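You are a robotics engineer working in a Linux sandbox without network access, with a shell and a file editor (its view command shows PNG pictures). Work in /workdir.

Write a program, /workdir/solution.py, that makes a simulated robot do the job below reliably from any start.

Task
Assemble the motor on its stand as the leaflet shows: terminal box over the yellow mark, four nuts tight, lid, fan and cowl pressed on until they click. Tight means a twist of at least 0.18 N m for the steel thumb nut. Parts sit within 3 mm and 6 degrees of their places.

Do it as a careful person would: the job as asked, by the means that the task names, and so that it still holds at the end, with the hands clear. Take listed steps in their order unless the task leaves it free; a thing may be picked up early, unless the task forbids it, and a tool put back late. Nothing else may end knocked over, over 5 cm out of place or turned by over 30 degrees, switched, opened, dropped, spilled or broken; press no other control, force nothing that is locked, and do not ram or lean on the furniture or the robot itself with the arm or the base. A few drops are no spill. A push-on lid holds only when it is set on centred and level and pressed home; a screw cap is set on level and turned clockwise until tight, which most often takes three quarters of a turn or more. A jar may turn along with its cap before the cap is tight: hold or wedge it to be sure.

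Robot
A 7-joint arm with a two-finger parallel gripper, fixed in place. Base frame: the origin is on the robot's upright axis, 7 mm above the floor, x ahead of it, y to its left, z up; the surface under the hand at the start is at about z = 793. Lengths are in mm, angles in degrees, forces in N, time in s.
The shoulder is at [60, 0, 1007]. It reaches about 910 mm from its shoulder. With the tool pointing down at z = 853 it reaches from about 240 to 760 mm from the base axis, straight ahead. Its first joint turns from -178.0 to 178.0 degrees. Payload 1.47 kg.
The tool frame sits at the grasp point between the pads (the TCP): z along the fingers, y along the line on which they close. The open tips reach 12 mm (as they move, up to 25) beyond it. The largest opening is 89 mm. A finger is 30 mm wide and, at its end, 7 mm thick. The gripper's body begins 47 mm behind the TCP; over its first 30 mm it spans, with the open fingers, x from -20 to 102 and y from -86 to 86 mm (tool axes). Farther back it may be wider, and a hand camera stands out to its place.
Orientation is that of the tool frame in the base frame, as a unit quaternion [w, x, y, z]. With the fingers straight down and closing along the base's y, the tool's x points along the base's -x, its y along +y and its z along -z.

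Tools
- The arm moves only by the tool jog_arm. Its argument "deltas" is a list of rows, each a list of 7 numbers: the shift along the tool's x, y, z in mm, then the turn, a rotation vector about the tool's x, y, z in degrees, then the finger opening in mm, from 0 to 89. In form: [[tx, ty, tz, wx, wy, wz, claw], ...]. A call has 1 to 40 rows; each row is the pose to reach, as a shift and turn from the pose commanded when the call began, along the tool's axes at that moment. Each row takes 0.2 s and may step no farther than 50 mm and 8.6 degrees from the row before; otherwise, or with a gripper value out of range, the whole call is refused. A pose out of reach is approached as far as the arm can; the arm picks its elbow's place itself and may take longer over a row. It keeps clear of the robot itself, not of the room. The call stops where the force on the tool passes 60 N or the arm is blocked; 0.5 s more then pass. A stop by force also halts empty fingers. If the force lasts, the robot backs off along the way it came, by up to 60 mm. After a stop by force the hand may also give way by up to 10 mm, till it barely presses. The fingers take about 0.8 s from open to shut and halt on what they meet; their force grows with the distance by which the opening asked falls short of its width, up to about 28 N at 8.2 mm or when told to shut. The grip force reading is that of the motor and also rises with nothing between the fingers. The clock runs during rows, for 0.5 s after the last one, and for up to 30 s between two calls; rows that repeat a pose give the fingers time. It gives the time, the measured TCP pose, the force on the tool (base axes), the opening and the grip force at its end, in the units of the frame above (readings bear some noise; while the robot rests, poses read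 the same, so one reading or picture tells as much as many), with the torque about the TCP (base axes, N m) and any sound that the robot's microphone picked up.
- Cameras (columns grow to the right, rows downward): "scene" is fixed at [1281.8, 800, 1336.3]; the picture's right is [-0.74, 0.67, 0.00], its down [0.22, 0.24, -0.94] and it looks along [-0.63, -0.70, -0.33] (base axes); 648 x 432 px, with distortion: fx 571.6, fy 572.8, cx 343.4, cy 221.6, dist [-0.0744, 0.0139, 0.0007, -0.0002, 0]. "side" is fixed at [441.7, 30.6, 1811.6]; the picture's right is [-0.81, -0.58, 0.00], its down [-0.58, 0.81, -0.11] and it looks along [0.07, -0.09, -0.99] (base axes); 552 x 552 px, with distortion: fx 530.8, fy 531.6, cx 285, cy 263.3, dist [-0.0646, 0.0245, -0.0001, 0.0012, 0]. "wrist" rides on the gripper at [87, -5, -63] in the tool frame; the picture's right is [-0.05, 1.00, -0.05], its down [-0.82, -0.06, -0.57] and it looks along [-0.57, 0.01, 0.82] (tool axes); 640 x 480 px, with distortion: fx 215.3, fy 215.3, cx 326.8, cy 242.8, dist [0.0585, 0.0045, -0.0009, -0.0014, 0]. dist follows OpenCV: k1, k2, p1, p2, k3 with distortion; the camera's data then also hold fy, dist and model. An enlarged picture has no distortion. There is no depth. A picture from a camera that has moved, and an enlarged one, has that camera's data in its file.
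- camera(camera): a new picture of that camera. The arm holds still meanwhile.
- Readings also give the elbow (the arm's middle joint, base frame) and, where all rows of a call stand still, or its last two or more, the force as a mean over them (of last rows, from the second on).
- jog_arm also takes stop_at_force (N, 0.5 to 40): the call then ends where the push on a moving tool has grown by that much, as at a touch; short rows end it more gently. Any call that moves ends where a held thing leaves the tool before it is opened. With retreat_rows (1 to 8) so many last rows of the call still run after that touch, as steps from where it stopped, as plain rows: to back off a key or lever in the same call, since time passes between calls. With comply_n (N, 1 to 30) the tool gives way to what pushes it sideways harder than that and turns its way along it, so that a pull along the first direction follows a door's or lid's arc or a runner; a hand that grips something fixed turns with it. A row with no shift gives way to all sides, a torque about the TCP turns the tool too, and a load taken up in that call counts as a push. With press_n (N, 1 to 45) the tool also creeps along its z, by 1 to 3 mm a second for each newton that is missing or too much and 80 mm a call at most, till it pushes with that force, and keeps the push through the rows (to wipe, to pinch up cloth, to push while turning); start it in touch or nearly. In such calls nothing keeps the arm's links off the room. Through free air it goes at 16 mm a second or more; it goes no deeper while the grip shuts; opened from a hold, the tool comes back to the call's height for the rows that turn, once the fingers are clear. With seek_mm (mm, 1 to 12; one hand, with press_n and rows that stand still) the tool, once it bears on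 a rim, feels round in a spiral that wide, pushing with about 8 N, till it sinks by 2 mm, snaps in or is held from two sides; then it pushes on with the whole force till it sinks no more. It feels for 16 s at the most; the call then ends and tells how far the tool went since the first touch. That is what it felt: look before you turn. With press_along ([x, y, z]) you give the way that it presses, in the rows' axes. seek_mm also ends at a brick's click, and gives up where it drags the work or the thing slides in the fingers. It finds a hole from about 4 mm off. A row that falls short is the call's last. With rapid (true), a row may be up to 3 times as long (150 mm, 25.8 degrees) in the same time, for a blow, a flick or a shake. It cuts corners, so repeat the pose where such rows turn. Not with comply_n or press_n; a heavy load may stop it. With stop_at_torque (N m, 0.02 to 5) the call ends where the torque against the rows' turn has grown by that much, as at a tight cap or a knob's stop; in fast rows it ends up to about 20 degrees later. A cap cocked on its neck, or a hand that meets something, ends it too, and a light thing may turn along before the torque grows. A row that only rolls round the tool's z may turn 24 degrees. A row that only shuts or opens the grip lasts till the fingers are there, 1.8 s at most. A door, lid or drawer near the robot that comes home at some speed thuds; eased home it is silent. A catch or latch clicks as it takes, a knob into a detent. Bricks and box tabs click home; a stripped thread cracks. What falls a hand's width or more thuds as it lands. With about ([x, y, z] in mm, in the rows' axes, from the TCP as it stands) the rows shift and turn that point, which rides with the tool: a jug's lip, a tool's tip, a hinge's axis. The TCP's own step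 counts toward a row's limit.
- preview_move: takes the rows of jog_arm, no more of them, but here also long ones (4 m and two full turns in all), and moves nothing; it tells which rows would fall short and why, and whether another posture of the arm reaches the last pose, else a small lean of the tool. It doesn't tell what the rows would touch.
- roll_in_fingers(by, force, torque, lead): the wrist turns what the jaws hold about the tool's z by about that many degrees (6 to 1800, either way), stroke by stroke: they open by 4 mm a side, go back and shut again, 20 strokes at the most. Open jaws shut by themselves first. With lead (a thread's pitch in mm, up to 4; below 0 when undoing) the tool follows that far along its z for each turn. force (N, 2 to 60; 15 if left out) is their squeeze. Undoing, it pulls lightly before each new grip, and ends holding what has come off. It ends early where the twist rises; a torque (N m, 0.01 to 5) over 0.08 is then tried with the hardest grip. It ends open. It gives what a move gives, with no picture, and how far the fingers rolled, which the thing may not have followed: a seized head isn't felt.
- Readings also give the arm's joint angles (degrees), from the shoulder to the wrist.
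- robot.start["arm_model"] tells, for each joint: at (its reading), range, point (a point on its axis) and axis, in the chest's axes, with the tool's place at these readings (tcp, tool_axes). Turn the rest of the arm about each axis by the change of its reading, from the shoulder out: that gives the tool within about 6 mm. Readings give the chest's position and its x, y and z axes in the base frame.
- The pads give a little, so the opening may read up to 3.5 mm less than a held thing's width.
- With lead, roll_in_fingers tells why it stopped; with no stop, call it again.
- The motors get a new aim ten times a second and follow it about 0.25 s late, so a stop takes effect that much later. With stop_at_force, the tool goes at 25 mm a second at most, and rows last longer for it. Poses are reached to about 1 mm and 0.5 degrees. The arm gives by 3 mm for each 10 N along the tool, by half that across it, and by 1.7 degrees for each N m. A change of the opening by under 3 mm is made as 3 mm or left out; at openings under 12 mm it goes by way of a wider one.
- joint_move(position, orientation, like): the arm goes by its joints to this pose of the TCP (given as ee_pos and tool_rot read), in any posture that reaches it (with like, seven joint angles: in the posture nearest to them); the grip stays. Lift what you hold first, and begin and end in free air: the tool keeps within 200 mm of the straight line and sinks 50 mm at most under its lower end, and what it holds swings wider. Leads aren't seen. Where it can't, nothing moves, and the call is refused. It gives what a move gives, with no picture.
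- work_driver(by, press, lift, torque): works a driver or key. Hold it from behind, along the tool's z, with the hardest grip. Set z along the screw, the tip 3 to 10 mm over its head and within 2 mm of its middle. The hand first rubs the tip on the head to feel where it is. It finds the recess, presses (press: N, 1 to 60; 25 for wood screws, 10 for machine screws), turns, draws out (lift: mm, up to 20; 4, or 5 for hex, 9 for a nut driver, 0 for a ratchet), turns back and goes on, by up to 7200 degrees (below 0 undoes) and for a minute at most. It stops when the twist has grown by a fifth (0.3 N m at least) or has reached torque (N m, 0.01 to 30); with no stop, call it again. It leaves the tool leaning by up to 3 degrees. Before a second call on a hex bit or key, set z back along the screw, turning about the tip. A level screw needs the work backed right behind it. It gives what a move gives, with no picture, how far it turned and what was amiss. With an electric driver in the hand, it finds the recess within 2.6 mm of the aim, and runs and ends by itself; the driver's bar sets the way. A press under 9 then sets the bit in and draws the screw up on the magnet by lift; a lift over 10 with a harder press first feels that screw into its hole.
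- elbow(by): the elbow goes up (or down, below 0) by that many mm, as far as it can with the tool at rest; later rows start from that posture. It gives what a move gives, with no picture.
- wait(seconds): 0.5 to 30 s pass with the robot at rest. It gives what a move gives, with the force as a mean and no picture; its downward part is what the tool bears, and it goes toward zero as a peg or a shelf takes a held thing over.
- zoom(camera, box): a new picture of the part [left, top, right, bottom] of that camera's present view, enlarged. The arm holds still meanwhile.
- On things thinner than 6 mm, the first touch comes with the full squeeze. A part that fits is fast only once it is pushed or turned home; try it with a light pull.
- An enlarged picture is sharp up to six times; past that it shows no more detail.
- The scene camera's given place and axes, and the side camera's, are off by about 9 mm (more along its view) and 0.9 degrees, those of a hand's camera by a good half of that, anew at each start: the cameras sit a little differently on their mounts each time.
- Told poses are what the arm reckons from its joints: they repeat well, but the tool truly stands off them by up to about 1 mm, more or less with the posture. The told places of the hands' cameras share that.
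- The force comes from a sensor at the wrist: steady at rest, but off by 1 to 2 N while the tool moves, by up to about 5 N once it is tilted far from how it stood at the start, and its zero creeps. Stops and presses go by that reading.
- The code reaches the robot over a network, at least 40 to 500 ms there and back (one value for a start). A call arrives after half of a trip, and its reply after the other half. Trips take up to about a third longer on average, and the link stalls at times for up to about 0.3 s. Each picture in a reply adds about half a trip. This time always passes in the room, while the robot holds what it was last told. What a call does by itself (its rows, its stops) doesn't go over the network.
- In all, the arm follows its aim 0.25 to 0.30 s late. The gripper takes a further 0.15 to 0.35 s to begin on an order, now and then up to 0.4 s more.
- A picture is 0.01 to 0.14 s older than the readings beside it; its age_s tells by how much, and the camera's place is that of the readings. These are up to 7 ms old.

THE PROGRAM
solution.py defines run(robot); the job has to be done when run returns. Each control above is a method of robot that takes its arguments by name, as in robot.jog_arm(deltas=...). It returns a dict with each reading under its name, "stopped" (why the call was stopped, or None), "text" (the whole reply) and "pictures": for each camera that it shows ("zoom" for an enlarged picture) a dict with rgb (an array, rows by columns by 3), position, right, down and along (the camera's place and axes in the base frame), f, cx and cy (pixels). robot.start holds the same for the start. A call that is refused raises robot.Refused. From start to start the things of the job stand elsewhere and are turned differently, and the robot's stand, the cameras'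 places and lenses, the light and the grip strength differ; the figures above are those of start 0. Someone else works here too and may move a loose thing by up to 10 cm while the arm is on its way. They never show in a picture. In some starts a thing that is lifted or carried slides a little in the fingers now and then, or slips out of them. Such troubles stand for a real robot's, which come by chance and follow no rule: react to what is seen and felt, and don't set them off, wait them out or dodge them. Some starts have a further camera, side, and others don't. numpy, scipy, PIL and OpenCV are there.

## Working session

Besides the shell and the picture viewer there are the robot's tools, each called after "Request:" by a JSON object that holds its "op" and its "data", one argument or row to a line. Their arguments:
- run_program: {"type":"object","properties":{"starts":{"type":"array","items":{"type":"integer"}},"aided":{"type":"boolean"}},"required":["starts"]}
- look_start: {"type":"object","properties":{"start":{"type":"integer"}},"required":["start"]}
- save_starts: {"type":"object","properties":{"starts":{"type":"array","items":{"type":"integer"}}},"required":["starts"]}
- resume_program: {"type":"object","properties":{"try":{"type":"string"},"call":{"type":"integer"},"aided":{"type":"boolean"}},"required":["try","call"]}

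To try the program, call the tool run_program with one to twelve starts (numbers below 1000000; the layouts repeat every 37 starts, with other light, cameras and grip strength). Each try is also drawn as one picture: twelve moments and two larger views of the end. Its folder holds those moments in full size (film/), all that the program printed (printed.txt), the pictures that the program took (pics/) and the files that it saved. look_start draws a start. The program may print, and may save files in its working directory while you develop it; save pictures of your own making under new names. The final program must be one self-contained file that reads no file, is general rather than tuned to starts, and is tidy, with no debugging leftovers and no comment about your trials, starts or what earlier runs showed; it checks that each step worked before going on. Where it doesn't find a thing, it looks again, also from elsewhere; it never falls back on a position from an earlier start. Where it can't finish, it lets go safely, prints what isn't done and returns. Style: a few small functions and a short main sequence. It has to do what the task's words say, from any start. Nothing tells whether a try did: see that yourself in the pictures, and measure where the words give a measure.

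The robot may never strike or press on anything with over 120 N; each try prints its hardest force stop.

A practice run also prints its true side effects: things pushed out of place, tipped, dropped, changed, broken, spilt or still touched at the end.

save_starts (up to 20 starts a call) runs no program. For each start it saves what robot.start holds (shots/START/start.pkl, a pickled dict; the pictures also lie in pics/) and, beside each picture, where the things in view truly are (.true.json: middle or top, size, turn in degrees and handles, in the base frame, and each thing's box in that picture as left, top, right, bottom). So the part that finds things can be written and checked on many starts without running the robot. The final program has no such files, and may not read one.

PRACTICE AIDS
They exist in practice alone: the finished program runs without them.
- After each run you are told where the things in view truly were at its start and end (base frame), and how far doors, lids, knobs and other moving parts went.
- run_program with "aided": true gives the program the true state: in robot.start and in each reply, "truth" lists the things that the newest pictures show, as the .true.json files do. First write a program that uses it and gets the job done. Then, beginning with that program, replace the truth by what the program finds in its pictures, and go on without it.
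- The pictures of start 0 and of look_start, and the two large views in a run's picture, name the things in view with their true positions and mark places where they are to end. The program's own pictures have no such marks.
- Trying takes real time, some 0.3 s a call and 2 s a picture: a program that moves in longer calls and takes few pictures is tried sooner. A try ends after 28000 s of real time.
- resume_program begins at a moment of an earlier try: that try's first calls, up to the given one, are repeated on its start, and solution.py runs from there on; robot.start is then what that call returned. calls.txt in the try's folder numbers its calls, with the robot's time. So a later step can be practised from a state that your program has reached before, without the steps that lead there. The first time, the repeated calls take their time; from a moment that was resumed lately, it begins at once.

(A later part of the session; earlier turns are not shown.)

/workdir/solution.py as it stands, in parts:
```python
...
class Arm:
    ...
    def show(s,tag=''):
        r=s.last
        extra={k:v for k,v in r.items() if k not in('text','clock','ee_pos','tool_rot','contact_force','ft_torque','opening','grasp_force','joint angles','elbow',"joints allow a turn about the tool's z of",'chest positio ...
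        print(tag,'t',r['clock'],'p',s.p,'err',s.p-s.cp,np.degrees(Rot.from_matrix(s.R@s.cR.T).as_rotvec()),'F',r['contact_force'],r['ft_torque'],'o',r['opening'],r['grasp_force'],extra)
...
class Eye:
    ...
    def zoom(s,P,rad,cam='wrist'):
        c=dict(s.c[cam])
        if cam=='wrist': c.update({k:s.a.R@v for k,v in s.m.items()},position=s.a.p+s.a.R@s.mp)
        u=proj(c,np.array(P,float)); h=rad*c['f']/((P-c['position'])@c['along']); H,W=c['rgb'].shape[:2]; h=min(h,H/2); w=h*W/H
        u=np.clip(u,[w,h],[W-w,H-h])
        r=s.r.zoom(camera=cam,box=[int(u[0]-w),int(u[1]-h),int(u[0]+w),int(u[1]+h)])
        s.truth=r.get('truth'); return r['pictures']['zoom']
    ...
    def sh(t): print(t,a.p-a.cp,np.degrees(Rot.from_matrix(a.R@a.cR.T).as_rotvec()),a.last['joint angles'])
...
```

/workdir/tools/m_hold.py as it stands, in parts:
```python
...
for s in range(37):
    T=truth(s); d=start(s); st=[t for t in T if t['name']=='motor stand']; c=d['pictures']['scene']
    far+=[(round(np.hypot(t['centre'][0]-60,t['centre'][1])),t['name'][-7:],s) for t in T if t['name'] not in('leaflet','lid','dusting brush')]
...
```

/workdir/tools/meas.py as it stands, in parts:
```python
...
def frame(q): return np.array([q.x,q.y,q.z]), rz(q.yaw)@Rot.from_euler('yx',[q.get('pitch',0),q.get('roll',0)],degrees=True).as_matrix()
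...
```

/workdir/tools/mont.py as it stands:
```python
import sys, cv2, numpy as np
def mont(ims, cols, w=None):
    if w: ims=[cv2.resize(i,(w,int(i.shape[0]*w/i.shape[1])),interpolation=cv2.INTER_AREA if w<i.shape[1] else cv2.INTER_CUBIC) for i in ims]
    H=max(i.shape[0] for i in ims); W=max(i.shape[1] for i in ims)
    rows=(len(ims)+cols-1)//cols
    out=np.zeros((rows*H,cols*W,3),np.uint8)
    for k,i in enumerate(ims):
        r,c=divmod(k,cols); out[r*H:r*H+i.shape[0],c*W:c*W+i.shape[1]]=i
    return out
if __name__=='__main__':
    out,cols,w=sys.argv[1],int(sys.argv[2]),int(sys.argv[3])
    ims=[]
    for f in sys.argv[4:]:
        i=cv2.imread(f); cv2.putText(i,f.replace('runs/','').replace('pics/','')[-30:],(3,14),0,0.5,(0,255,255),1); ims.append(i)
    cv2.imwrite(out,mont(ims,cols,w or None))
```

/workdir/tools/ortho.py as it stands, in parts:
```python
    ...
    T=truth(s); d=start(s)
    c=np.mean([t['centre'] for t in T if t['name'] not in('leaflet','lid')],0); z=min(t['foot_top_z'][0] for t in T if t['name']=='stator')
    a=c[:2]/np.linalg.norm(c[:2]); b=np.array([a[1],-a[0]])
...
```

View /workdir/tmp/m.png

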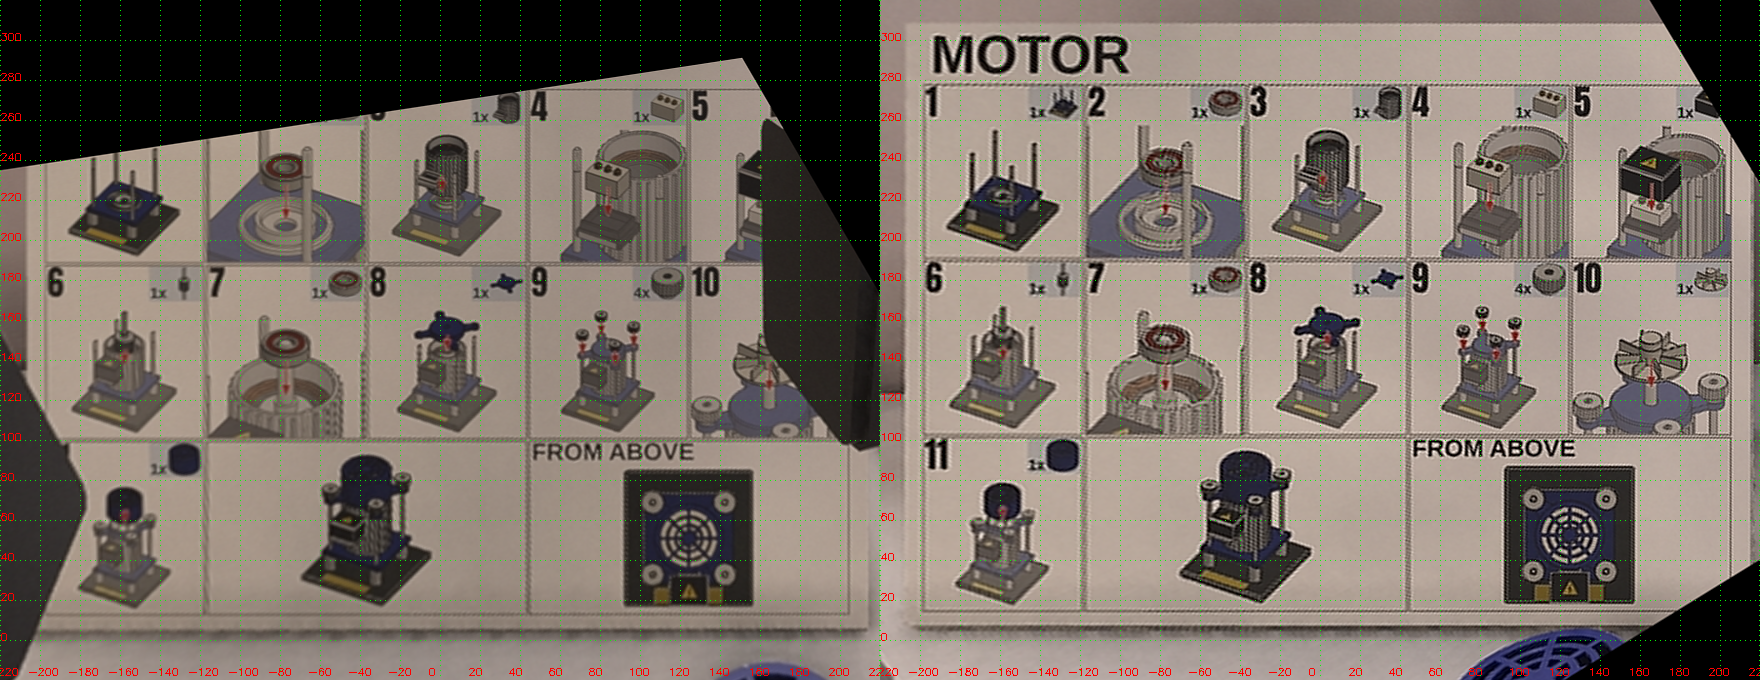

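```bash
cd /workdir && mkdir -p src && cat > src/10_geometry.py <<'E'
"""Assembles the motor on its stand, in the order of the leaflet.

Things are found by matching their edges in the wrist camera's pictures. Poses are 4 x 4 matrices in
the base frame; lengths are in mm, angles in degrees, forces in N.
"""
from dataclasses import dataclass
from itertools import product

import cv2
import numpy as np
from scipy.spatial.transform import Rotation


class Trouble(Exception):
    """A step did not go as it should."""


# ---------------------------------------------------------------- poses

UP = np.array([0.0, 0.0, 1.0])


def motion(six):
    """The pose for a shift followed by a rotation vector."""
    pose = np.eye(4)
    pose[:3, :3] = cv2.Rodrigues(np.radians(np.array(six[3:], float)))[0]
    pose[:3, 3] = six[:3]
    return pose


def six_of(pose):
    return np.r_[pose[:3, 3], Rotation.from_matrix(pose[:3, :3]).as_rotvec(degrees=True)]


def shift(x=0.0, y=0.0, z=0.0):
    return motion([x, y, z, 0, 0, 0])


def turn(x=0.0, y=0.0, z=0.0):
    return motion([0, 0, 0, x, y, z])


def inverse(pose):
    return np.linalg.inv(pose)


def carry(pose, points):
    return np.asarray(points, float) @ pose[:3, :3].T + pose[:3, 3]


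def about(point, change):
    """The change, made about a point instead of the origin."""
    return shift(*point) @ change @ shift(*-np.asarray(point, float))


def norm(vectors):
    return np.sqrt(np.sum(np.square(vectors), axis=-1))


def unit(vectors):
    return vectors / (norm(vectors)[..., None] + 1e-9)


def wrap(angle, period=360.0):
    return (angle + period / 2) % period - period / 2


def heading(vector):
    return np.degrees(np.arctan2(vector[1], vector[0]))


def angle_between(a, b):
    return np.degrees(np.arctan2(norm(np.cross(a, b)), np.dot(a, b)))


def grid(centre, radius, step):
    """Points of a level disc."""
    ticks = np.arange(-(radius // step), radius // step + 1) * step
    points = np.stack(np.meshgrid(ticks, ticks, [0.0]), -1).reshape(-1, 3)
    return centre + points[norm(points) <= radius]
E
cat > src/20_shapes.py <<'E'
# ---------------------------------------------------------------- shapes

# An edge is a row: point, tangent, the side it is seen from, rod radius, colour channel, polarity.
# Its tone tells what the inner (left) side has more of; polarity 0 takes either way.
ANY, LIGHT, DARK = (0, 0), (0, 1), (0, -1)
RED, NOT_RED, BLUE, NOT_BLUE, YELLOW = (1, 1), (1, -1), (2, 1), (2, -1), (2, -1)
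CHANNELS = np.array([[1 / 3, 1 / 3, 1 / 3], [0.5, -0.5, 0], [-0.25, -0.25, 0.5]], np.float32)
STUDS = [(36.8 * a, 36.8 * b) for a, b in ((1, 1), (-1, -1), (-1, 1), (1, -1))]


def ring(radius, z, tone, at=(0, 0), side=0, count=32):
    """A level circle; side 1 is seen on its near half only, side -1 on its far half."""
    angles = (np.arange(count) + 0.3) * 2 * np.pi / count
    return [[at[0] + radius * c, at[1] + radius * s, z, -s, c, 0, side * c, side * s, 0, 0, *tone]
            for c, s in zip(np.cos(angles), np.sin(angles))]


def stroke(start, end, tone, side=0, count=6, rod=0.0):
    start, end = np.array(start, float), np.array(end, float)
    along = unit(end - start)
    return [[*(start + (end - start) * (k + 0.5) / count), *along, *(side * np.cross(along, UP)), rod, *tone]
            for k in range(count)]


def outline(corners, z, tone, side=0, count=6):
    """A level polygon, anticlockwise."""
    return [edge for a, b in zip(corners, [*corners[1:], corners[0]])
            for edge in stroke([*a, z], [*b, z], tone, side, count)]


def oblong(half_x, half_y, z, tone, at=(0, 0), side=0, count=6):
    corners = [(at[0] + a * half_x, at[1] + b * half_y) for a, b in ((-1, -1), (1, -1), (1, 1), (-1, 1))]
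    return outline(corners, z, tone, side, count)


def flanks(radius, low, high, tone, at=(0, 0), count=6):
    """The two outlines of an upright cylinder."""
    ends = [*at, low], [*at, high]
    return stroke(*ends, tone, 0, count, radius) + stroke(*ends[::-1], tone, 0, count, radius)


def turned(edges, rotation):
    edges = np.array(edges, float)
    edges[:, :9] = carry(rotation, edges[:, :9].reshape(-1, 3)).reshape(-1, 9)
    return edges.tolist()


# A solid is an upright prism: middle x and y, half sizes, corner radius, lower and upper z.
def block(half_x, half_y, low, high, at=(0, 0)):
    return [*at, half_x, half_y, 0, low, high]


def drum(radius, low, high, at=(0, 0)):
    return [*at, 0, 0, radius, low, high]


def distance_to(solids, points):
    """The signed distance of each point from the nearest of the solids."""
    nearest = np.full(points.shape[:-1], np.inf)
    for x, y, half_x, half_y, radius, low, high in solids:
        dx, dy = np.abs(points[..., 0] - x) - half_x, np.abs(points[..., 1] - y) - half_y
        across = np.hypot(np.maximum(dx, 0), np.maximum(dy, 0)) + np.minimum(np.maximum(dx, dy), 0) - radius
        along = np.maximum(low - points[..., 2], points[..., 2] - high)
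        outside = np.hypot(np.maximum(across, 0), np.maximum(along, 0))
        nearest = np.minimum(nearest, outside + np.minimum(np.maximum(across, along), 0))
    return nearest


def skin_of(solids, step=4.0):
    """Points on the tops and sides of the solids."""
    def ticks(low, high):
        return np.linspace(low, high, int(np.ceil((high - low) / step)) + 1)

    points = []
    for x, y, half_x, half_y, radius, low, high in solids:
        if radius:
            rim = [(radius * np.cos(a), radius * np.sin(a)) for a in ticks(0, 3 * np.pi * radius) / radius / 1.5]
            top = grid(np.zeros(3), radius, step)[:, :2]
        else:
            top = list(product(ticks(-half_x, half_x), ticks(-half_y, half_y)))
            rim = [(a, b) for a, b in top if abs(a) == half_x or abs(b) == half_y]
        points += [(x + a, y + b, high) for a, b in top]
        points += [(x + a, y + b, z) for a, b in rim for z in ticks(low, high)]
    return np.array(points, float)


class Shape:
    """A kind of thing, upright on its origin. It looks the same after a turn by period (0: any turn)."""

    def __init__(self, name, period, solids, edges, lean=0):
        self.name, self.period, self.solids = name, period, solids
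        self.edges = np.random.default_rng(0).permutation(np.array(turned(edges, turn(x=lean)), np.float32))
        self.skin = carry(turn(x=lean), skin_of(solids, 10.0 if lean else 4.0))
        self.middle = np.array([0, 0, self.skin[:, 2].max() / 2])
        self.radius = norm(self.skin - self.middle).max()


STAND = Shape(
    "stand", 360,
    [block(66, 70, 0, 14), block(46, 46, 14, 47), drum(29.5, 47, 51)] + [drum(3, 47, 144, at) for at in STUDS],
    oblong(35.1, 8.1, 14, YELLOW, (0, -58.95), count=10) + oblong(46.1, 46.1, 46.55, BLUE, side=-1, count=12)
    + ring(29.5, 50.8, NOT_BLUE) + ring(25.8, 53, BLUE) + ring(19.1, 56, NOT_BLUE) + ring(6.8, 51.1, DARK, count=16)
    + sum((flanks(2.97, 60, 120, ANY, at, 5) for at in STUDS), []))
HOLDER = Shape(
    "rotor holder", 90, [block(25, 25, 0, 5), drum(13, 5, 43.3)],
    ring(13, 43.3, ANY) + ring(5.5, 43.1, DARK, count=24) + flanks(13, 8, 40, ANY)
    + oblong(25, 25, 4.5, ANY, side=-1) + oblong(25, 25, 0.5, ANY, side=1))
LEAFLET = Shape(
    "leaflet", 360, [block(210, 152, -3, 0, (0, 157))],
    oblong(32, 34, 0, DARK, (121, 51), count=8) + ring(8, 0, DARK, (-131.5, 90), count=10)
    + ring(8.5, 0, DARK, (-161.5, 68), count=8) + stroke([-73, 31, 0], [-33, 17, 0], DARK)
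    + stroke([-33, 17, 0], [-8.5, 41, 0], DARK) + stroke([-32, 92, 0], [-48, 92, 0], DARK, count=3)
    + stroke([-189, 202, 0], [-153, 191.5, 0], DARK) + stroke([-153, 191.5, 0], [-133.5, 213, 0], DARK), lean=60)
BEARING = Shape(
    "ball bearing", 0, [drum(15, 0, 9)],
    ring(12.22, 9, RED, count=40) + ring(8.02, 9, NOT_RED) + ring(6.06, 9, ANY, count=12))
STATOR = Shape(
    "stator", 360, [drum(35.4, 0, 80), block(20, 16, 34, 46, (0, -53)), block(17, 13, 46, 53.5, (0, -53))],
    ring(29.9, 79.8, ANY, count=40) + ring(33, 79.8, ANY, side=-1) + flanks(35.3, 5, 75, ANY)
    + oblong(17.1, 13.1, 53.4, DARK, (0, -53), -1, 8) + oblong(20, 16, 40.3, DARK, (0, -53), 1, 8))
BOARD = Shape(
    "terminal board", 180, [block(14, 10, 0, 17)] + [drum(1.5, 17, 21.6, (x, 0)) for x in (-8.5, 0, 8.5)],
    oblong(14.05, 10.05, 17, ANY, count=8) + oblong(14, 10, 0, ANY, side=1, count=4)
    + sum((ring(3.05, 18.6, YELLOW, (x, 0), count=14) for x in (-8.5, 0, 8.5)), []))
LID = Shape(
    "terminal box lid", 360, [block(20.2, 16.2, 0, 24.5)],
    outline([(-8.05, -7.05), (8.05, -7.05), (0, 7.1)], 26.2, YELLOW, count=10)
    + oblong(20, 16, 25.4, DARK, side=-1, count=10) + oblong(20.25, 16.25, 0, DARK, side=1, count=8))
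ROTOR = Shape(
    "rotor", 0, [drum(4.8, 0, 138.5), drum(7, 38, 95), drum(18.5, 44, 88)],
    flanks(18.55, 49, 83, DARK, count=10) + flanks(4.8, 3, 37, ANY, count=8) + flanks(4.8, 97, 135, ANY, count=8)
    + ring(18.5, 49, DARK, side=1) + ring(18.5, 83, LIGHT, side=1))
SHIELD = Shape(
    "end shield", 90,
    [drum(33, 0, 17.2), drum(31, 17, 18.8)] + [drum(9, 6.5, 12.7, (k * x, k * y)) for x, y in STUDS for k in (0.75, 1)],
    ring(5.95, 18.75, NOT_BLUE, side=1, count=16) + ring(33, 17.15, BLUE, side=-1, count=40)
    + sum((ring(3.73, 12.7, ANY, at, count=10) + ring(8.95, 12.7, BLUE, at, -1, 14)
           + ring(8.95, 6.55, BLUE, at, 1, 14) for at in STUDS), []))
NUT = Shape(
    "thumb nut", 0, [drum(7, 0, 5), drum(11.7, 5, 15.3)],
    ring(3.3, 16, DARK) + ring(11.2, 15.8, ANY) + ring(11.7, 5.3, ANY, side=1, count=20))
FAN = Shape(
    "cooling fan", 45, [drum(29, 0, 2), drum(9, 2, 23.4), block(28.5, 0.8, 2, 10.3), block(0.8, 28.5, 2, 10.3)],
    ring(9.03, 23, ANY, side=-1) + ring(8.3, 24, ANY, side=1) + ring(29.05, 1.9, ANY) + flanks(9.05, 12, 22, ANY, count=3)
    + sum((turned(stroke([11, y, 10.35], [28, y, 10.35], ANY, count=3), turn(z=angle))
           for angle in range(0, 360, 45) for y in (-0.82, 0.82)), []))
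COWL = Shape(
    "fan cowl", 0, [drum(35.4, 0, 38)],
    ring(35.47, 37.9, BLUE, side=-1, count=48) + ring(35.4, 0, BLUE, side=1) + flanks(35.45, 3, 36, BLUE)
    + ring(28.97, 39.4, NOT_BLUE, side=1) + ring(23.6, 39.4, BLUE, side=-1) + ring(20.45, 39.4, NOT_BLUE, side=1)
    + ring(15.07, 39.4, BLUE, side=-1, count=20))


@dataclass(eq=False)
class Thing:
    shape: Shape
    pose: np.ndarray

    @property
    def middle(self):
        return carry(self.pose, self.shape.middle)

    @property
    def skin(self):
        return carry(self.pose, self.shape.skin)


def tip_reach(opening):
    """How far the finger tips stand beyond the TCP: they swing on 55 mm links."""
    return np.sqrt(55 ** 2 - (opening / 2 - 9) ** 2) - 30


def hand_solids(opening):
    """The fingers, their links, the body, the camera and the wrist, in the tool frame."""
    tip, inner = tip_reach(opening), opening / 2
    finger = [(15.5, 7, 14, 0), (15.5, 14, 41, 14), (15.5, 18, 52, 40), (13, 25, 58, 50), (13, 32, 72, 57),
              (7, 53 - 0.11 * opening, 110, 66)]
    return [block(half_x, thick / 2, tip - back, tip - front, (0, side * (inner + thick / 2)))
            for half_x, thick, back, front in finger for side in (-1, 1)] + [
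        block(23, 51, -80, -47), block(38, 51, -150, -80), block(27, 16, -128, -68, (-28, 0)),
        block(42, 20, -130, -50, (70, 0)), drum(48, -295, -150)]
E
cat > src/30_vision.py <<'E'
# ---------------------------------------------------------------- pictures

def camera_pose(picture):
    axes = np.column_stack([picture["right"], picture["down"], picture["along"]])
    return motion([*picture["position"], *Rotation.from_matrix(axes).as_rotvec(degrees=True)])


class View:
    """An undistorted picture, with its camera and the (pose, solids) pairs that may block its sight."""

    def __init__(self, picture, correction, screens):
        self.told = camera_pose(picture)
        self.pose = self.told @ correction
        self.focal, self.centre = picture["f"], complex(picture["cx"], picture["cy"])
        self.tones = np.log(picture["rgb"].astype(np.float32) + 20) @ CHANNELS.T
        self.screens = screens
        self.picture = picture  #DBG

    def project(self, points):
        """Pixels as complex numbers: column + i row."""
        seen = carry(inverse(self.pose), points)
        return (seen[..., 0] + 1j * seen[..., 1]) / np.maximum(seen[..., 2], 1) * self.focal + self.centre

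    def shows(self, pixels, margin=2):
        rows, columns = self.tones.shape[:2]
        return ((pixels.real >= margin) & (pixels.real < columns - 1 - margin)
                & (pixels.imag >= margin) & (pixels.imag < rows - 1 - margin))

    def scale_at(self, point):
        """Pixels to the mm."""
        return self.focal / max(carry(inverse(self.pose), point)[2], 30)

    def slopes(self, blur):
        """The gradient of each channel as a complex number, levelling off at 1 on a clear edge."""
        smooth = cv2.GaussianBlur(self.tones, (0, 0), blur)
        slope = (cv2.Sobel(smooth, -1, 1, 0) + 1j * cv2.Sobel(smooth, -1, 0, 1)) * np.float32(blur / 8)
        return slope / (np.abs(slope) + np.array([0.02, 0.04, 0.04], np.float32))

    def blocked(self, points, screens):
        """Which points lie behind one of the screens."""
        steps = np.r_[0.8, 1.6, np.arange(2.5, 40, 1.5), np.arange(40, 420, 3.0)]
        sight = self.pose[:3, 3] - points
        steps = steps[steps < norm(sight).max() - 30]
        rays = points[:, None] + unit(sight)[:, None] * np.minimum(steps, norm(sight)[:, None] - 30)[..., None]
        hidden = np.zeros(len(points), bool)
        for pose, solids in screens:
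            hidden |= (distance_to(solids, carry(inverse(pose), rays)) < -0.35).any(axis=1)
        return hidden


def sample(image, pixels):
    return cv2.remap(image, pixels.real.astype(np.float32), pixels.imag.astype(np.float32), cv2.INTER_LINEAR,
                     borderMode=cv2.BORDER_REPLICATE)


def trace(view, poses, edges):
    """Pixels, inward normals and visibility of the edges, for poses in the camera's frame."""
    axes = np.swapaxes(poses[..., :3, :3], -1, -2)
    points = edges[:, 0:3] @ axes + poses[..., None, :3, 3]
    tangents, sides, rods = edges[:, 3:6] @ axes, edges[:, 6:9] @ axes, edges[:, 9:10]
    if rods.any():
        toward = np.sum(points * tangents, -1, keepdims=True) * tangents - points
        lean = np.minimum(rods / (norm(toward)[..., None] + 1e-6), 1)
        toward = unit(toward)
        points = points + rods * (lean * toward + np.sqrt(1 - lean ** 2) * np.cross(tangents, toward))
    flat = (points[..., 0] + 1j * points[..., 1]) / np.maximum(points[..., 2], 1)
    along = tangents[..., 0] + 1j * tangents[..., 1] - flat * tangents[..., 2]
    pixels = flat * view.focal + view.centre
    return pixels, -1j * along / (np.abs(along) + 1e-9), np.sum(sides * points, -1) <= 0, points


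def edges_in_sight(view, shape, pose):
    pixels, _, facing, points = trace(view, inverse(view.pose) @ pose, shape.edges)
    hidden = view.blocked(carry(view.pose, points), view.screens + [(pose, shape.solids)] * (shape is not LEAFLET))
    return shape.edges[facing & view.shows(pixels) & ~hidden]


def nearest_edges(view, pixels, normals, edges, span):
    """The best edge of the picture within span pixels along each normal, and how clear it is (0 to 1)."""
    offsets = np.linspace(-1, 1, 25)
    gap = max(0.8, span / 10)
    smooth = cv2.GaussianBlur(view.tones, (0, 0), gap)
    line = pixels[:, None] + normals[:, None] * offsets * span
    rows = np.arange(len(edges))
    rise = sum(sample(smooth, line + normals[:, None] * (gap + aside)) - sample(smooth, line - normals[:, None] * (gap - aside))
               for aside in (-2j, 0, 2j))[rows, :, edges[:, 10].astype(int)] / 3
    rise = np.where(edges[:, 11:12] == 0, np.abs(rise), np.maximum(rise * edges[:, 11:12], 0))
    before, here, after = rise[:, :-2], rise[:, 1:-1], rise[:, 2:]
    clear = np.where((here >= before) & (here > after), here ** 2 / (here ** 2 + 0.02 ** 2), 0)
    best = (clear * here ** 0.3 * (1 - 0.6 * offsets[1:-1] ** 2)).argmax(axis=1)
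    before, here, after = before[rows, best], here[rows, best], after[rows, best]
    between = np.clip((after - before) / (2 * (2 * here - before - after) + 1e-9), -0.5, 0.5)
    return line[rows, best + 1] + normals * between * span / 12, clear[rows, best]


def adjust(shape, views, relative, spread, spans):
    """Finds the values for which relative(values, view), the pose in the camera, fits the pictures.

    spread is how far each value is likely to be from 0. Gives the values and the share of edges matched.
    """
    spread = np.array(spread, float)
    values, free = np.zeros(len(spread)), np.flatnonzero(spread)
    sights = [(view, edges_in_sight(view, shape, view.pose @ relative(values, view))) for view in views]
    sights = [(view, edges) for view, edges in sights if len(edges) >= 12]
    if not sights:
        return values, 0.0
    for span in spans:
        misses, slopes, weights = [], [], []
        for view, edges in sights:
            pixels, normals, _, points = trace(view, relative(values, view), edges)
            scale = view.focal / max(np.median(points[:, 2]), 30)
            found, clear = nearest_edges(view, pixels, normals, edges, max(span * scale, 2))
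            nudged = [trace(view, relative(values + 0.01 * np.eye(len(values))[k], view), edges)[0] for k in free]
            slopes.append(((np.array(nudged) - pixels) / normals).real.T / 0.01 / scale)
            misses.append(((found - pixels) / normals).real / scale)
            weights.append(clear)
        miss, slope, clear = np.concatenate(misses), np.concatenate(slopes), np.concatenate(weights)
        step, slack = np.zeros(len(free)), max(span / 4, 0.4 / scale)
        for widen in (3, 2, 1, 1, 1):
            weight = clear / (1 + ((miss - slope @ step) / (slack * widen)) ** 2) ** 2 / (2 * slack) ** 2
            step = np.linalg.solve(slope.T @ (slope * weight[:, None]) + np.diag(spread[free] ** -2),
                                   slope.T @ (weight * miss) - values[free] / spread[free] ** 2)
        values[free] += step
    return values, float(np.mean(clear * (np.abs(miss - slope @ step) < max(0.4, 0.8 / scale))))


def fit(shape, pose, views, spread, span=3.0):
    """Refines a pose. spread tells how far it may be off along and about the base's axes."""
    for spans in ((span, span, span / 2), (min(span, 1.5), 1.0, 0.7, 0.7)):
        middle, start = carry(pose, shape.middle), pose
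        values, match = adjust(shape, views, lambda six, view: inverse(view.pose) @ about(middle, motion(six)) @ start,
                               spread, spans)
        pose = about(middle, motion(values)) @ start
    DBG.fit(shape, pose, views, match)  #DBG
    return pose, match


def calibrate(stand, views, correction):
    """The stand's pose and the correction to the camera's told pose that fit all views together."""
    for spans in ((6, 6, 4, 4, 3, 2), (2, 1.5, 1, 0.7, 0.7)):
        def relative(values, view):
            return inverse(view.told @ correction @ motion(values[6:])) @ stand @ motion(values[:6])

        values, match = adjust(STAND, views, relative, [20, 20, 20, 0, 0, 10, 5, 5, 5, 0.7, 0.7, 0.7], spans)
        stand, correction = stand @ motion(values[:6]), correction @ motion(values[6:])
    for view in views:
        view.pose = view.told @ correction
    DBG.fit(STAND, stand, views, match)  #DBG
    return stand, correction, match
E
cat > src/40_arm.py <<'E'
# ---------------------------------------------------------------- the arm

SHOULDER = np.array([60.0, 0.0, 1007.0])
UPPER_ARM, FOREARM, WRIST_OFFSET, HAND_LENGTH = 297.7, 351.2, 76.0, 246.7
FULL_STRETCH, ROLL_LIMIT, WIDE_OPEN = 642.0, 165.0, 89.0
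DOWN = turn(x=180)


def bearing_of(point):
    return heading(point - SHOULDER)


def stretch_of(tool):
    """The distance from shoulder to wrist that a pose of the tool takes."""
    hub = carry(inverse(tool), SHOULDER) + [0, 0, HAND_LENGTH]
    return np.hypot(hub[2], norm(hub[:2]) - WRIST_OFFSET)


def posture_of(tool):
    """The elbow, the wrist and the last joint's angle for a pose of the tool, with the elbow up."""
    axis = tool[:3, 2]
    hub = tool[:3, 3] - HAND_LENGTH * axis
    outward = hub - SHOULDER
    offset = unit(outward - (outward @ axis) * axis)
    for _ in range(4):
        wrist = hub - WRIST_OFFSET * offset
        line, span = unit(wrist - SHOULDER), min(norm(wrist - SHOULDER), UPPER_ARM + FOREARM - 1)
        across = unit(np.cross(UP, line))
        run = (span ** 2 + UPPER_ARM ** 2 - FOREARM ** 2) / (2 * span)
        elbow = SHOULDER + run * line + np.sqrt(max(UPPER_ARM ** 2 - run ** 2, 0)) * np.cross(line, across)
        forearm = carry(turn(*12.75 * across), unit(wrist - elbow))
        bend = forearm - (forearm @ axis) * axis
        offset = unit(0.15 * offset + bend * np.sign(bend @ offset))
    return elbow, wrist, -heading(offset @ tool[:3, :3])


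def attitude_of(tool, last_joint=None):
    """The tool's lean (two numbers) and roll, seen from the shoulder."""
    local = turn(z=-bearing_of(tool[:3, 3])) @ tool
    lean = unit(np.cross(-UP, local[:3, 2])) * angle_between(-UP, local[:3, 2])
    near = -(posture_of(tool)[2] if last_joint is None else last_joint)
    return np.r_[lean[:2], near + wrap(heading((turn(*-lean) @ local)[:3, 0]) - near)]


def tool_at(point, attitude):
    point = np.asarray(point, float)
    return shift(*point) @ turn(z=bearing_of(point)) @ turn(*attitude[:2]) @ turn(z=attitude[2]) @ DOWN


def within_reach(tool):
    """The pose, leaning outward as far as the arm's length calls for."""
    axis = unit(np.cross(tool[:3, 3] - SHOULDER, UP))
    for _ in range(70):
        if stretch_of(tool) <= FULL_STRETCH:
            break
        tool = about(tool[:3, 3], turn(*axis)) @ tool
    return tool


def steps_between(start, end, step=45.0, swing=8.0):
    six = six_of(inverse(start) @ end)
    count = int(max(norm(six[:3]) / step, norm(six[3:]) / swing)) + 1
    return [start @ motion(six * (k + 1) / count) for k in range(count)]


class Arm:
    """Moves the tool to poses in the base frame, keeping track of the pose that is commanded (aim)."""

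    def __init__(self, robot):
        self.robot = robot
        self.note(robot.start)
        self.reset_aim()
        self.claw = min(self.opening, WIDE_OPEN)
        self.clicks = 0

    def note(self, reply):
        w, x, y, z = reply["tool_rot"]
        self.pose = motion([*reply["ee_pos"], *Rotation.from_quat([x, y, z, w]).as_rotvec(degrees=True)])
        self.force = np.array(reply.get("mean force", reply["contact_force"]))
        self.torque = np.array(reply["ft_torque"])
        self.opening, self.joints, self.text = reply["opening"], reply["joint angles"], reply["text"]
        self.stopped = bool(reply["stopped"])

    def reset_aim(self):
        self.aim, self.readings = self.pose, 1

    def rows_for(self, poses):
        return [[*map(float, six_of(inverse(self.aim) @ pose)), float(self.claw)] for pose in poses]

    def jog(self, poses, **options):
        """One call through these poses. Tells whether it came to their end."""
        self.note(self.robot.jog_arm(deltas=self.rows_for(poses), **options))
        self.clicks += "click" in self.text
        if self.stopped or "out of reach" in self.text or "press_n" in options:
            self.reset_aim()
            return False
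        self.aim = poses[-1]
        return True

    def follow(self, poses, step=45.0):
        """Goes through the poses in free air."""
        path = [pose for start, end in zip([self.aim, *poses], poses) for pose in steps_between(start, end, step)]
        while path:
            wide = [k for k, row in enumerate(self.rows_for(path[:40])) if norm(row[3:6]) > 160]
            count = min(wide + [40])
            if not self.jog(path[:count]):
                raise Trouble("the arm did not get through: " + self.text.splitlines()[-1])
            path = path[count:]
        self.readings += 1
        self.aim = self.aim @ motion(six_of(inverse(self.aim) @ self.pose) / min(self.readings, 6))

    def move(self, pose, step=45.0):
        self.follow([pose], step)

    def rise(self, height, step=45.0):
        self.follow([within_reach(shift(z=height * share) @ self.aim) for share in (0.5, 1)], step)

    def route(self, goal, height):
        """Up to that height, across and down, with the last joint kept inside its range."""
        start, end = self.aim[:3, 3], goal[:3, 3]
        first, last = attitude_of(self.aim, self.joints[6]), attitude_of(goal)
        count = int(max(norm(end[:2] - start[:2]) / 40, norm(last - first) / 6.5)) + 1
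        low, high = np.r_[start[:2], max(height, start[2])], np.r_[end[:2], max(height, end[2])]
        across = [tool_at(low + (high - low) * share, first + (last - first) * share)
                  for share in np.linspace(0, 1, count + 1)]
        lift, sink = steps_between(self.aim, across[0])[:-1], steps_between(across[-1], goal)[:-1]
        return [within_reach(pose) for pose in lift + across + sink] + [goal]

    def grip(self, opening):
        self.claw = float(np.clip(opening, 0, WIDE_OPEN))
        self.jog([self.aim] * 3)

    def feel(self, way, force, step=2.0):
        """Moves along a way in the base frame until it meets that force. Tells whether it did."""
        start, readings = self.aim, self.readings
        if self.jog(steps_between(start, shift(*way) @ start, max(step, norm(way) / 39)), stop_at_force=force):
            return False
        if not self.stopped:
            raise Trouble("out of reach")
        along = unit(np.array(way, float))
        self.aim, self.readings = shift(*along * ((self.pose - start)[:3, 3] @ along)) @ start, readings
        return True
E
cat > dev/dbg.py <<'E'
import os, pickle, time, sys
np.set_printoptions(precision=2, suppress=True, linewidth=200)
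class _Dbg:
    n=0; calls=0; on=True; t0=time.time(); truth=None; quiet=0; out='.'
    def log(s,*a): print('[%d]'%s.calls,*a,flush=True)
    def fit(s,shape,pose,views,match):
        if not s.on or s.quiet: return
        s.n+=1; os.makedirs(s.out+'/fit',exist_ok=True)
        s.log('fit%03d'%s.n,shape.name,pose[:3,3],'yaw %.1f tilt %.1f match %.2f'%(heading(pose[:3,0]),angle_between(pose[:3,2],UP),match))
        for k,v in enumerate(views[-2:]):
            im=v.picture['rgb'][...,::-1].copy(); e=edges_in_sight(v,shape,pose)
            if len(e):
              for u in trace(v,inverse(v.pose)@pose,e)[0]: cv2.circle(im,(int(u.real*16),int(u.imag*16)),22,(0,255,0),-1,cv2.LINE_AA,4)
            cv2.imwrite(s.out+'/fit/%03d_%d_c%d.jpg'%(s.n,k,s.calls),im)
DBG=_Dbg()
_STD=('stopped','text','clock','ee_pos','tool_rot','contact_force','ft_torque','opening','grasp_force','joint angles','elbow',"joints allow a turn about the tool's z of",'chest position','chest axes','truth','pictures','arm_model','mean force')
class Spy:
    def __init__(s,r): s._r=r; s.start=r.start; s.Refused=r.Refused; s._f=open('trace.txt','w'); DBG.truth=r.start.get('truth')
    def __getattr__(s,n):
        f=getattr(s._r,n)
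        def g(**kw):
            r=f(**kw); DBG.calls+=1
            if r.get('truth'): DBG.truth=r['truth']
            k={a:b for a,b in kw.items() if a!='deltas'}
            if 'deltas' in kw: k['n']=len(kw['deltas']); k['d']=np.round(kw['deltas'][-1],1).tolist()
            ex={a:str(b)[:150] for a,b in r.items() if a not in _STD}
            if 'ee_pos' in r:
                print(DBG.calls,n,k,'->',r['clock'],r['ee_pos'],'F',r.get('mean force',r['contact_force']),r['ft_torque'],'o',r['opening'],r['grasp_force'],[round(j) for j in r['joint angles']],ex,file=s._f,flush=True)
                ex={a:b for a,b in ex.items() if 'changed by as much' not in b}
                if ex: DBG.log('   !',n,ex)
            else: print(DBG.calls,n,k,r['text'][:150] if n!='zoom' else '',file=s._f,flush=True)
            return r
        return g
E
cat > dev/exp1.py <<'E'
class Eye:
    def __init__(self, robot, arm):
        self.robot, self.arm = robot, arm
        self.lens = robot.camera(camera="wrist")["pictures"]["wrist"]
        self.mount = inverse(arm.pose) @ camera_pose(self.lens)
        self.correction = np.eye(4)
    def view(self, point, radius, screens=()):
        lens = self.lens
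        seen = carry(inverse(self.arm.pose @ self.mount @ self.correction), point)
        flat = seen[:2] / seen[2]
        size = np.array(lens["rgb"].shape[1::-1])
        half = size * min(0.5, radius * lens["f"] * norm(seen) / seen[2] ** 2 / size[1])
        pixel = flat * (1 + lens["dist"][0] * flat @ flat) * lens["f"] + [lens["cx"], lens["cy"]]
        pixel = np.clip(pixel, half, size - half)
        picture = self.robot.zoom(camera="wrist", box=[int(v) for v in np.r_[pixel - half, pixel + half]])["pictures"]["zoom"]
        return View(picture, self.correction, [(self.arm.pose, hand_solids(self.arm.opening)[:13]), *screens])
NAMES={'ball bearing':BEARING,'stator':STATOR,'rotor':ROTOR,'end shield':SHIELD,'terminal board':BOARD,'steel thumb nut':NUT,'terminal box lid':LID,'cooling fan':FAN,'fan cowl':COWL,'motor stand':STAND}
FLAT=[5,5,0,0,0,5]
class X:
    def __init__(s,robot):
        s.r=Spy(robot); s.arm=Arm(s.r); s.eye=Eye(s.r,s.arm)
    def save(s,n): pickle.dump(dict(z0=s.z0,S=s.S,c=s.eye.correction,T=s.T,aim=s.arm.aim,claw=s.arm.claw,x=getattr(s,'x',None)),open('/workdir/tmp/st_%s.pkl'%n,'wb')); DBG.log('saved',n)
    def load(s,n):
        d=pickle.load(open('/workdir/tmp/st_%s.pkl'%n,'rb')); s.z0,s.S,s.eye.correction,s.T,s.arm.aim,s.arm.claw,s.x=[d[k] for k in('z0','S','c','T','aim','claw','x')]; s.arm.readings=6
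    def go(s,T,h=200): s.arm.follow(s.arm.route(T,s.z0+h))
    def tp(s,n,k=0):
        t=[t for t in s.T if t['name']==n][k]
        if n=='rotor': return shift(*t['centre'])@turn(z=t['yaw']-90)@turn(y=90)@shift(z=-69)
        return shift(*t['centre'][:2],s.z0)@turn(z=t['yaw'])@shift(y=16.8*(n=='stator'))
    def begin(s):
        a=s.arm; s.T=s.r.start['truth']; s.z0=800; S=s.tp('motor stand'); V=[]
        for att in ([0,0,150],[0,0,60],[0,-25,0],[25,0,-50],[0,0,-140]):
            T=tool_at(S[:3,3],att); T[:3,3]+=S[:3,3]+[0,0,50]-carry(T@s.eye.mount,[0,-25,270]); s.go(T)
            V.append(s.eye.view(S[:3,3]+[0,0,60],95))
        s.S,s.eye.correction,m=calibrate(S,V,np.eye(4)); s.z0=s.S[2,3]; print(six_of(s.eye.correction),m)
        a.claw=20; s.go(tool_at([200,290,s.z0+35],[0,0,0])); a.feel([0,0,-15],3,1); dz=a.pose[2,3]-25-s.z0; print('dz',dz)
        s.z0+=dz; s.S[2,3]+=dz; s.eye.correction=inverse(s.eye.mount)@shift(z=-dz)@s.eye.mount@s.eye.correction
    def pick(s,n,k,width,level,yaw=None,off=0):
        a=s.arm; sh=NAMES[n]; P=s.tp(n,k)
        def G(P):
            T=tool_at(P[:3,3],[0,0,yaw[0]]) if isinstance(yaw,list) else P@turn(z=yaw)@DOWN
            return shift(z=level+tip_reach(width))@T@shift(x=off)
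        a.claw=min(89,width+14); s.go(shift(z=60)@G(P))
        P,m=fit(sh,P,[s.eye.view(carry(P,sh.middle),sh.radius+12)],FLAT)
        a.move(shift(z=10)@G(P)); a.move(G(P),5); a.grip(0); DBG.log('grip',a.opening,a.force)
        P,m=fit(sh,P,[s.eye.view(carry(P,sh.middle),sh.radius+5)],FLAT); H=inverse(a.pose)@P; print('H',six_of(DOWN@H))
        a.rise(40,20); a.grip(0); DBG.log('lifted',a.opening,a.force,a.torque)
        return H
    def inhand(s,sh,H):
        a=s.arm; P=a.pose@H; v=s.eye.view(carry(P,sh.middle),sh.radius+6)
        P2,m=fit(sh,P,[v],[3,3,3,3,3,3]); print(' slip6',six_of(inverse(P)@P2))
        P2,m=fit(sh,P,[v],[3,3,0,0,0,3]); print(' slip3',six_of(inverse(P)@P2))
    def put(s,sh,H,target,hover,h=200,force=6):
        a=s.arm; T=target@inverse(H); s.go(shift(z=hover)@T,h); s.inhand(sh,H)
        a.feel([0,0,-hover-3],force); a.grip(0); DBG.log('put',sh.name,six_of(inverse(target)@a.pose@H),a.force,a.torque)
    def check(s,sh,target,screens=()):
        v=s.eye.view(carry(target,sh.middle),sh.radius+10,screens); P,m=fit(sh,target,[v],[2,2,2,2,2,2]); print(' check',six_of(inverse(target)@P),[(t['centre'],t['yaw'],t['tilt'],np.array(t['foot_top_z'])-s.z0) for t in DBG.truth if NAMES.get(t['name']) is sh and norm(np.array(t['centre'])-target[:3,3])<90]); return P
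    def spin(s,H,yaw): return turn(z=yaw+heading((DOWN@H)[:3,0]))
E
cat > tools/build.sh <<'E'
#!/bin/bash
cd /workdir; for f in src/[1-4]*.py dev/dbg.py dev/exp1.py; do cat $f; echo; echo; done > solution.py; cat >> solution.py
E
chmod +x tools/build.sh; tools/build.sh <<'E'
def run(robot):
    s=X(robot); a=s.arm; s.begin(); S=s.S; s.save('a')
    H=s.pick('ball bearing',1,30,3,[30])
    s.put(BEARING,H,S@shift(z=51)@s.spin(H,90),12); a.grip(38); a.rise(30); s.check(BEARING,S@shift(z=51)); s.save('b')
    H=s.pick('stator',0,71,50,90)
    s.put(STATOR,H,S@shift(z=47),12,240,10); a.grip(83); a.rise(50); P=s.check(STATOR,S@shift(z=47))
    s.go(S@shift(0,-53,190)@turn(z=-90)@DOWN); P=s.check(STATOR,S@shift(z=47))
    P,m=fit(STATOR,S@shift(z=47),[s.eye.view(carry(P,[0,-30,60]),60)],[.3,.3,0,0,0,3]); s.x=P; s.save('c')
    H=s.pick('terminal board',0,28,7,-90,3)
    s.put(BOARD,H,P@shift(0,-53,46),14); a.grip(36); a.rise(40); s.check(BOARD,P@shift(0,-53,46)); s.save('d')
    H=s.pick('terminal box lid',0,40.5,12,-90,4)
    s.put(LID,H,P@shift(0,-53,46),28); s.save('e')
    for k in range(8):
        a.jog([shift(z=-2)@a.aim]*4); DBG.log(six_of(inverse(P@shift(0,-53,46))@a.pose@H),a.force,a.torque)
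        if a.clicks: break
    s.inhand(LID,H); a.move(a.pose); a.grip(48); a.rise(40); s.check(LID,P@shift(0,-53,46)); s.check(STATOR,P); s.save('f')
E
```

```text
(no output)
```

Request:
{"op": "run_program", "data": {
  "starts": [26],
  "aided": true
}}

```text
start 26: the program ran to its end; ended at 149 s after 90 calls; force stops 0; side effects: none; picture: runs/008_start26/film.png
truly, at the start (base frame, mm): ball bearing middle [108.0, 545.0, 799.0], turned 82.0 degrees; ball bearing middle [165.0, 368.0, 799.0], turned -6.0 degrees; stator middle [-16.0, 533.0, 835.0], turned 1.0 degrees; rotor middle [98.0, 474.0, 813.0], turned 45.0 degrees; end shield middle [327.0, 313.0, 804.0], turned -41.0 degrees; terminal board middle [86.0, 379.0, 806.0], turned 108.0 degrees; steel thumb nut middle [129.0, 587.0, 803.0], turned -64.0 degrees; steel thumb nut middle [145.0, 407.0, 803.0], turned 131.0 degrees; steel thumb nut middle [54.0, 649.0, 803.0], turned 25.0 degrees; steel thumb nut middle [350.0, 232.0, 803.0], turned 104.0 degrees; terminal box lid middle [425.0, 355.0, 808.0], turned -157.0 degrees; cooling fan middle [252.0, 227.0, 807.0], turned -16.0 degrees; fan cowl middle [513.0, 429.0, 815.0], turned -167.0 degrees; motor stand middle [295.0, 491.0, 867.0], turned -92.0 degrees
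truly, at the end (base frame, mm): ball bearing middle [108.0, 545.0, 799.0], turned 82.0 degrees; ball bearing middle [295.0, 491.0, 850.0], turned -110.0 degrees; stator middle [-47.0, 594.0, 835.0], turned 26.0 degrees; rotor middle [84.0, 460.0, 814.0], turned 45.0 degrees; end shield middle [327.0, 313.0, 804.0], turned -41.0 degrees; terminal board middle [215.0, 556.0, 809.0], turned 44.0 degrees; steel thumb nut middle [129.0, 587.0, 803.0], turned -64.0 degrees; steel thumb nut middle [145.0, 406.0, 803.0], turned 131.0 degrees; steel thumb nut middle [54.0, 649.0, 803.0], turned 25.0 degrees; steel thumb nut middle [350.0, 232.0, 803.0], turned 104.0 degrees; terminal box lid middle [157.0, 503.0, 815.0], turned -57.0 degrees; cooling fan middle [252.0, 227.0, 807.0], turned -16.0 degrees; fan cowl middle [513.0, 429.0, 815.0], turned -167.0 degrees; motor stand middle [295.0, 491.0, 867.0], turned -92.0 degrees; leaflet middle [546.0, 666.0, 928.0], turned -50.0 degrees; dusting brush middle [159.0, 902.0, 803.0], turned -174.0 degrees
 tilt 0.0 match 0.74
H [ -2.     0.29 -31.61  -0.21  -0.15  90.53]
[56] lifted 28.0 [-0.23 -0.01 -0.04] [ 0.03 -0.04  0.01]
[59] fit016 terminal board [246.68 490.11 899.75] yaw -90.0 tilt 1.3 match 0.75
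 slip6 [ 0.61  3.51 -3.67  1.09 -0.41  0.2 ]
[59] fit017 terminal board [241.76 490.15 903.41] yaw -90.0 tilt 0.4 match 0.69
 slip3 [ 0.56 -1.39  0.01 -0.    0.    0.13]
[61] put terminal board [ 0.51  0.01 -2.49  0.23  0.15 -0.04] [-0.48  0.44  0.2 ] [-0.04 -0.08  0.01]
[64] fit018 terminal board [242.52 491.69 889.49] yaw -89.1 tilt 1.7 match 0.37
 check [-0.84 -0.42  1.39  1.65 -0.31  0.96] []
[64] saved d
[66] fit019 terminal box lid [425.01 355.02 795.1 ] yaw -158.2 tilt 0.0 match 0.75
[69] grip 40.0 [-0.48  0.08  0.37]
[70] fit020 terminal box lid [424.28 356.19 795.1 ] yaw -156.9 tilt 0.0 match 0.65
H [ -2.47   0.04 -36.3   -0.     0.    91.3 ]
[72] lifted 40.0 [-0.13  0.04 -0.03] [ 0.   -0.02  0.01]
[74] fit021 terminal box lid [244.62 490.23 914.05] yaw -89.8 tilt 0.1 match 0.93
 slip6 [ 1.15  1.81 -2.63  0.37 -0.11  0.26]
[74] fit022 terminal box lid [241.01 490.35 916.69] yaw -89.8 tilt 0.3 match 0.78
 slip3 [ 1.02 -1.82 -0.01 -0.   -0.    0.25]
[76] put terminal box lid [-0.15 -0.01 -3.21 -0.23  0.   -0.07] [-0.18 -0.24 -0.06] [ 0.02 -0.05  0.01]
[76] saved e
[77] [-0.25 -0.01 -5.31 -0.23  0.   -0.07] [ 0.   -0.07  0.41] [ 0.01 -0.02  0.01]
[78] [-0.15  0.09 -7.31 -0.23  0.   -0.07] [-0.39 -0.23  0.51] [ 0.05 -0.03  0.01]
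[79] [-0.05  0.19 -9.31 -0.23  0.   -0.07] [-0.21  0.26  0.16] [-0.05 -0.02  0.01]
[80] [ -0.55   0.19 -11.41  -0.23   0.    -0.07] [-0.56  0.    0.29] [ 0.03 -0.07  0.01]
[81] [ -0.55   0.29 -13.31  -0.23   0.    -0.07] [-0.39 -0.04  0.06] [ 0.04 -0.06  0.01]
[82] [ -0.25   0.09 -14.61  -0.23   0.    -0.07] [-0.2  -0.12 -0.19] [0.03 0.   0.01]
[83] [ -0.35   0.29 -16.81  -0.23   0.    -0.07] [-0.25  0.04 -0.12] [ 0.01 -0.03  0.01]
[84] [ -0.35  -0.01 -18.51  -0.23   0.    -0.07] [-0.25  0.28  0.03] [-0.08 -0.05  0.01]
[85] fit023 terminal box lid [245.28 490.71 867.93] yaw -90.4 tilt 0.4 match 0.85
 slip6 [ 0.48  2.36 -1.65  0.48 -0.3  -0.32]
[85] fit024 terminal box lid [242.89 490.98 869.59] yaw -89.9 tilt 0.2 match 0.63
 slip3 [ 0.22 -0.04 -0.   -0.   -0.    0.2 ]
[89] fit025 terminal box lid [242.24 489.97 887.12] yaw -90.0 tilt 0.9 match 0.33
 check [ 0.88 -0.69 -0.98 -0.32  0.9   0.05] []
[90] fit026 stator [296.03 489.51 841.94] yaw -89.9 tilt 1.6 match 0.38
 check [ 1.34  0.09 -0.16 -0.53 -1.49  0.08] []
[90] saved f
```

```bash
cd /workdir; d=$(ls -d runs/* | tail -1); cut -c1-200 $d/printed.txt | head -52; python3 tools/mont.py tmp/m.png 6 320 $d/fit/*
```

```text
[11] fit001 stand [295.98 490.61 794.36] yaw -91.4 tilt 0.0 match 0.71
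[-0.74 -5.82  1.43 -0.63  0.25 -1.1 ] 0.7055351138114929
dz 0.7427363901042554
[13] saved a
[15] fit002 ball bearing [165.05 368.16 795.1 ] yaw -6.0 tilt 0.0 match 0.97
[18] grip 29.6 [-0.32  0.01  0.55]
[19] fit003 ball bearing [164.98 369.14 795.1 ] yaw -6.0 tilt 0.0 match 0.98
H [   1.1     0.08  -27.1    -0.13   -0.14 -110.2 ]
[21] lifted 29.6 [-0.19  0.2  -0.35] [-0.02 -0.04  0.01]
[23] fit004 ball bearing [295.62 490.51 856.61] yaw -111.6 tilt 0.2 match 0.98
 slip6 [ 0.81 -1.38 -1.89  0.01  0.1   0.  ]
[23] fit005 ball bearing [297.79 490.52 858.5 ] yaw -111.6 tilt 0.1 match 0.97
 slip3 [ 0.01  0.63  0.    0.    0.   -0.02]
[25] put ball bearing [-0.39  1.    2.5   0.02  0.2   0.12] [1.76 1.32 0.34] [-0.01 -0.03  0.01]
[28] fit006 ball bearing [295.55 490.68 844.61] yaw -91.4 tilt 0.1 match 0.98
 check [-0.05 -0.43 -1.49  0.13 -0.05  0.  ] [([295.0, 491.0, 850.0], -110.0, 0, array([50.9, 59.9]))]
[28] saved b
[30] fit007 stator [-16.89 550.92 795.1 ] yaw -0.2 tilt 0.0 match 0.14
[33] grip 0.0 [-0.8   0.07  7.17]
[34] fit008 stator [-17.43 553.12 795.1 ] yaw -0.2 tilt 0.0 match 0.22
H [ -1.95   0.63 -74.88  -0.77   0.76 -90.08]
[36] lifted 0.0 [-0.37  0.19  0.2 ] [ 0.   -0.06  0.  ]
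[38] fit009 stator [298.22 489.71 853.97] yaw -91.5 tilt 0.2 match 0.44
 slip6 [ 0.08  2.36  0.87  0.24 -0.12 -0.  ]
[38] fit010 stator [297.12 489.86 853.1 ] yaw -91.5 tilt 0.1 match 0.38
 slip3 [-0.04  1.26  0.   -0.   -0.    0.  ]
[40] put stator [ 0.56 -0.21 -3.6  -0.06  0.01 -0.08] [-0.39  0.07  0.06] [ 0.01 -0.07  0.  ]
[43] fit011 stator [294.59 490.27 841.67] yaw -91.8 tilt 1.3 match 0.34
 check [ 0.38 -1.39 -0.43 -1.3  -0.26 -0.38] []
[46] fit012 stator [296.55 491.6  841.03] yaw -91.0 tilt 0.9 match 0.31
 check [-1.    0.55 -1.07  0.79  0.43  0.38] []
[47] fit013 stator [295.94 490.85 842.1 ] yaw -90.0 tilt 0.0 match 0.25
[47] saved c
[50] fit014 terminal board [ 87.34 379.43 795.1 ] yaw 108.4 tilt 0.0 match 0.87
[53] grip 28.0 [-0.39 -0.22  0.2 ]
[54] fit015 terminal board [ 87.79 380.02 795.1 ] yaw 109.1 tilt 0.0 match 0.74
H [ -2.     0.29 -31.61  -0.21  -0.15  90.53]
[56] lifted 28.0 [-0.23 -0.01 -0.04] [ 0.03 -0.04  0.01]
[59] fit016 terminal board [246.68 490.11 899.75] yaw -90.0 tilt 1.3 match 0.75
 slip6 [ 0.61  3.51 -3.67  1.09 -0.41  0.2 ]
[59] fit017 terminal board [241.76 490.15 903.41] yaw -90.0 tilt 0.4 match 0.69
 slip3 [ 0.56 -1.39  0.01 -0.    0.    0.13]
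[61] put terminal board [ 0.51  0.01 -2.49  0.23  0.15 -0.04] [-0.48  0.44  0.2 ] [-0.04 -0.08  0.01]
[64] fit018 terminal board [242.52 491.69 889.49] yaw -89.1 tilt 1.7 match 0.37
 check [-0.84 -0.42  1.39  1.65 -0.31  0.96] []
[64] saved d
[66] fit019 terminal box lid [425.01 355.02 795.1 ] yaw -158.2 tilt 0.0 match 0.75
[69] grip 40.0 [-0.48  0.08  0.37]
[70] fit020 terminal box lid [424.28 356.19 795.1 ] yaw -156.9 tilt 0.0 match 0.65
H [ -2.47   0.04 -36.3   -0.     0.    91.3 ]
[72] lifted 40.0 [-0.13  0.04 -0.03] [ 0.   -0.02  0.01]
[74] fit021 terminal box lid [244.62 490.23 914.05] yaw -89.8 tilt 0.1 match 0.93
```

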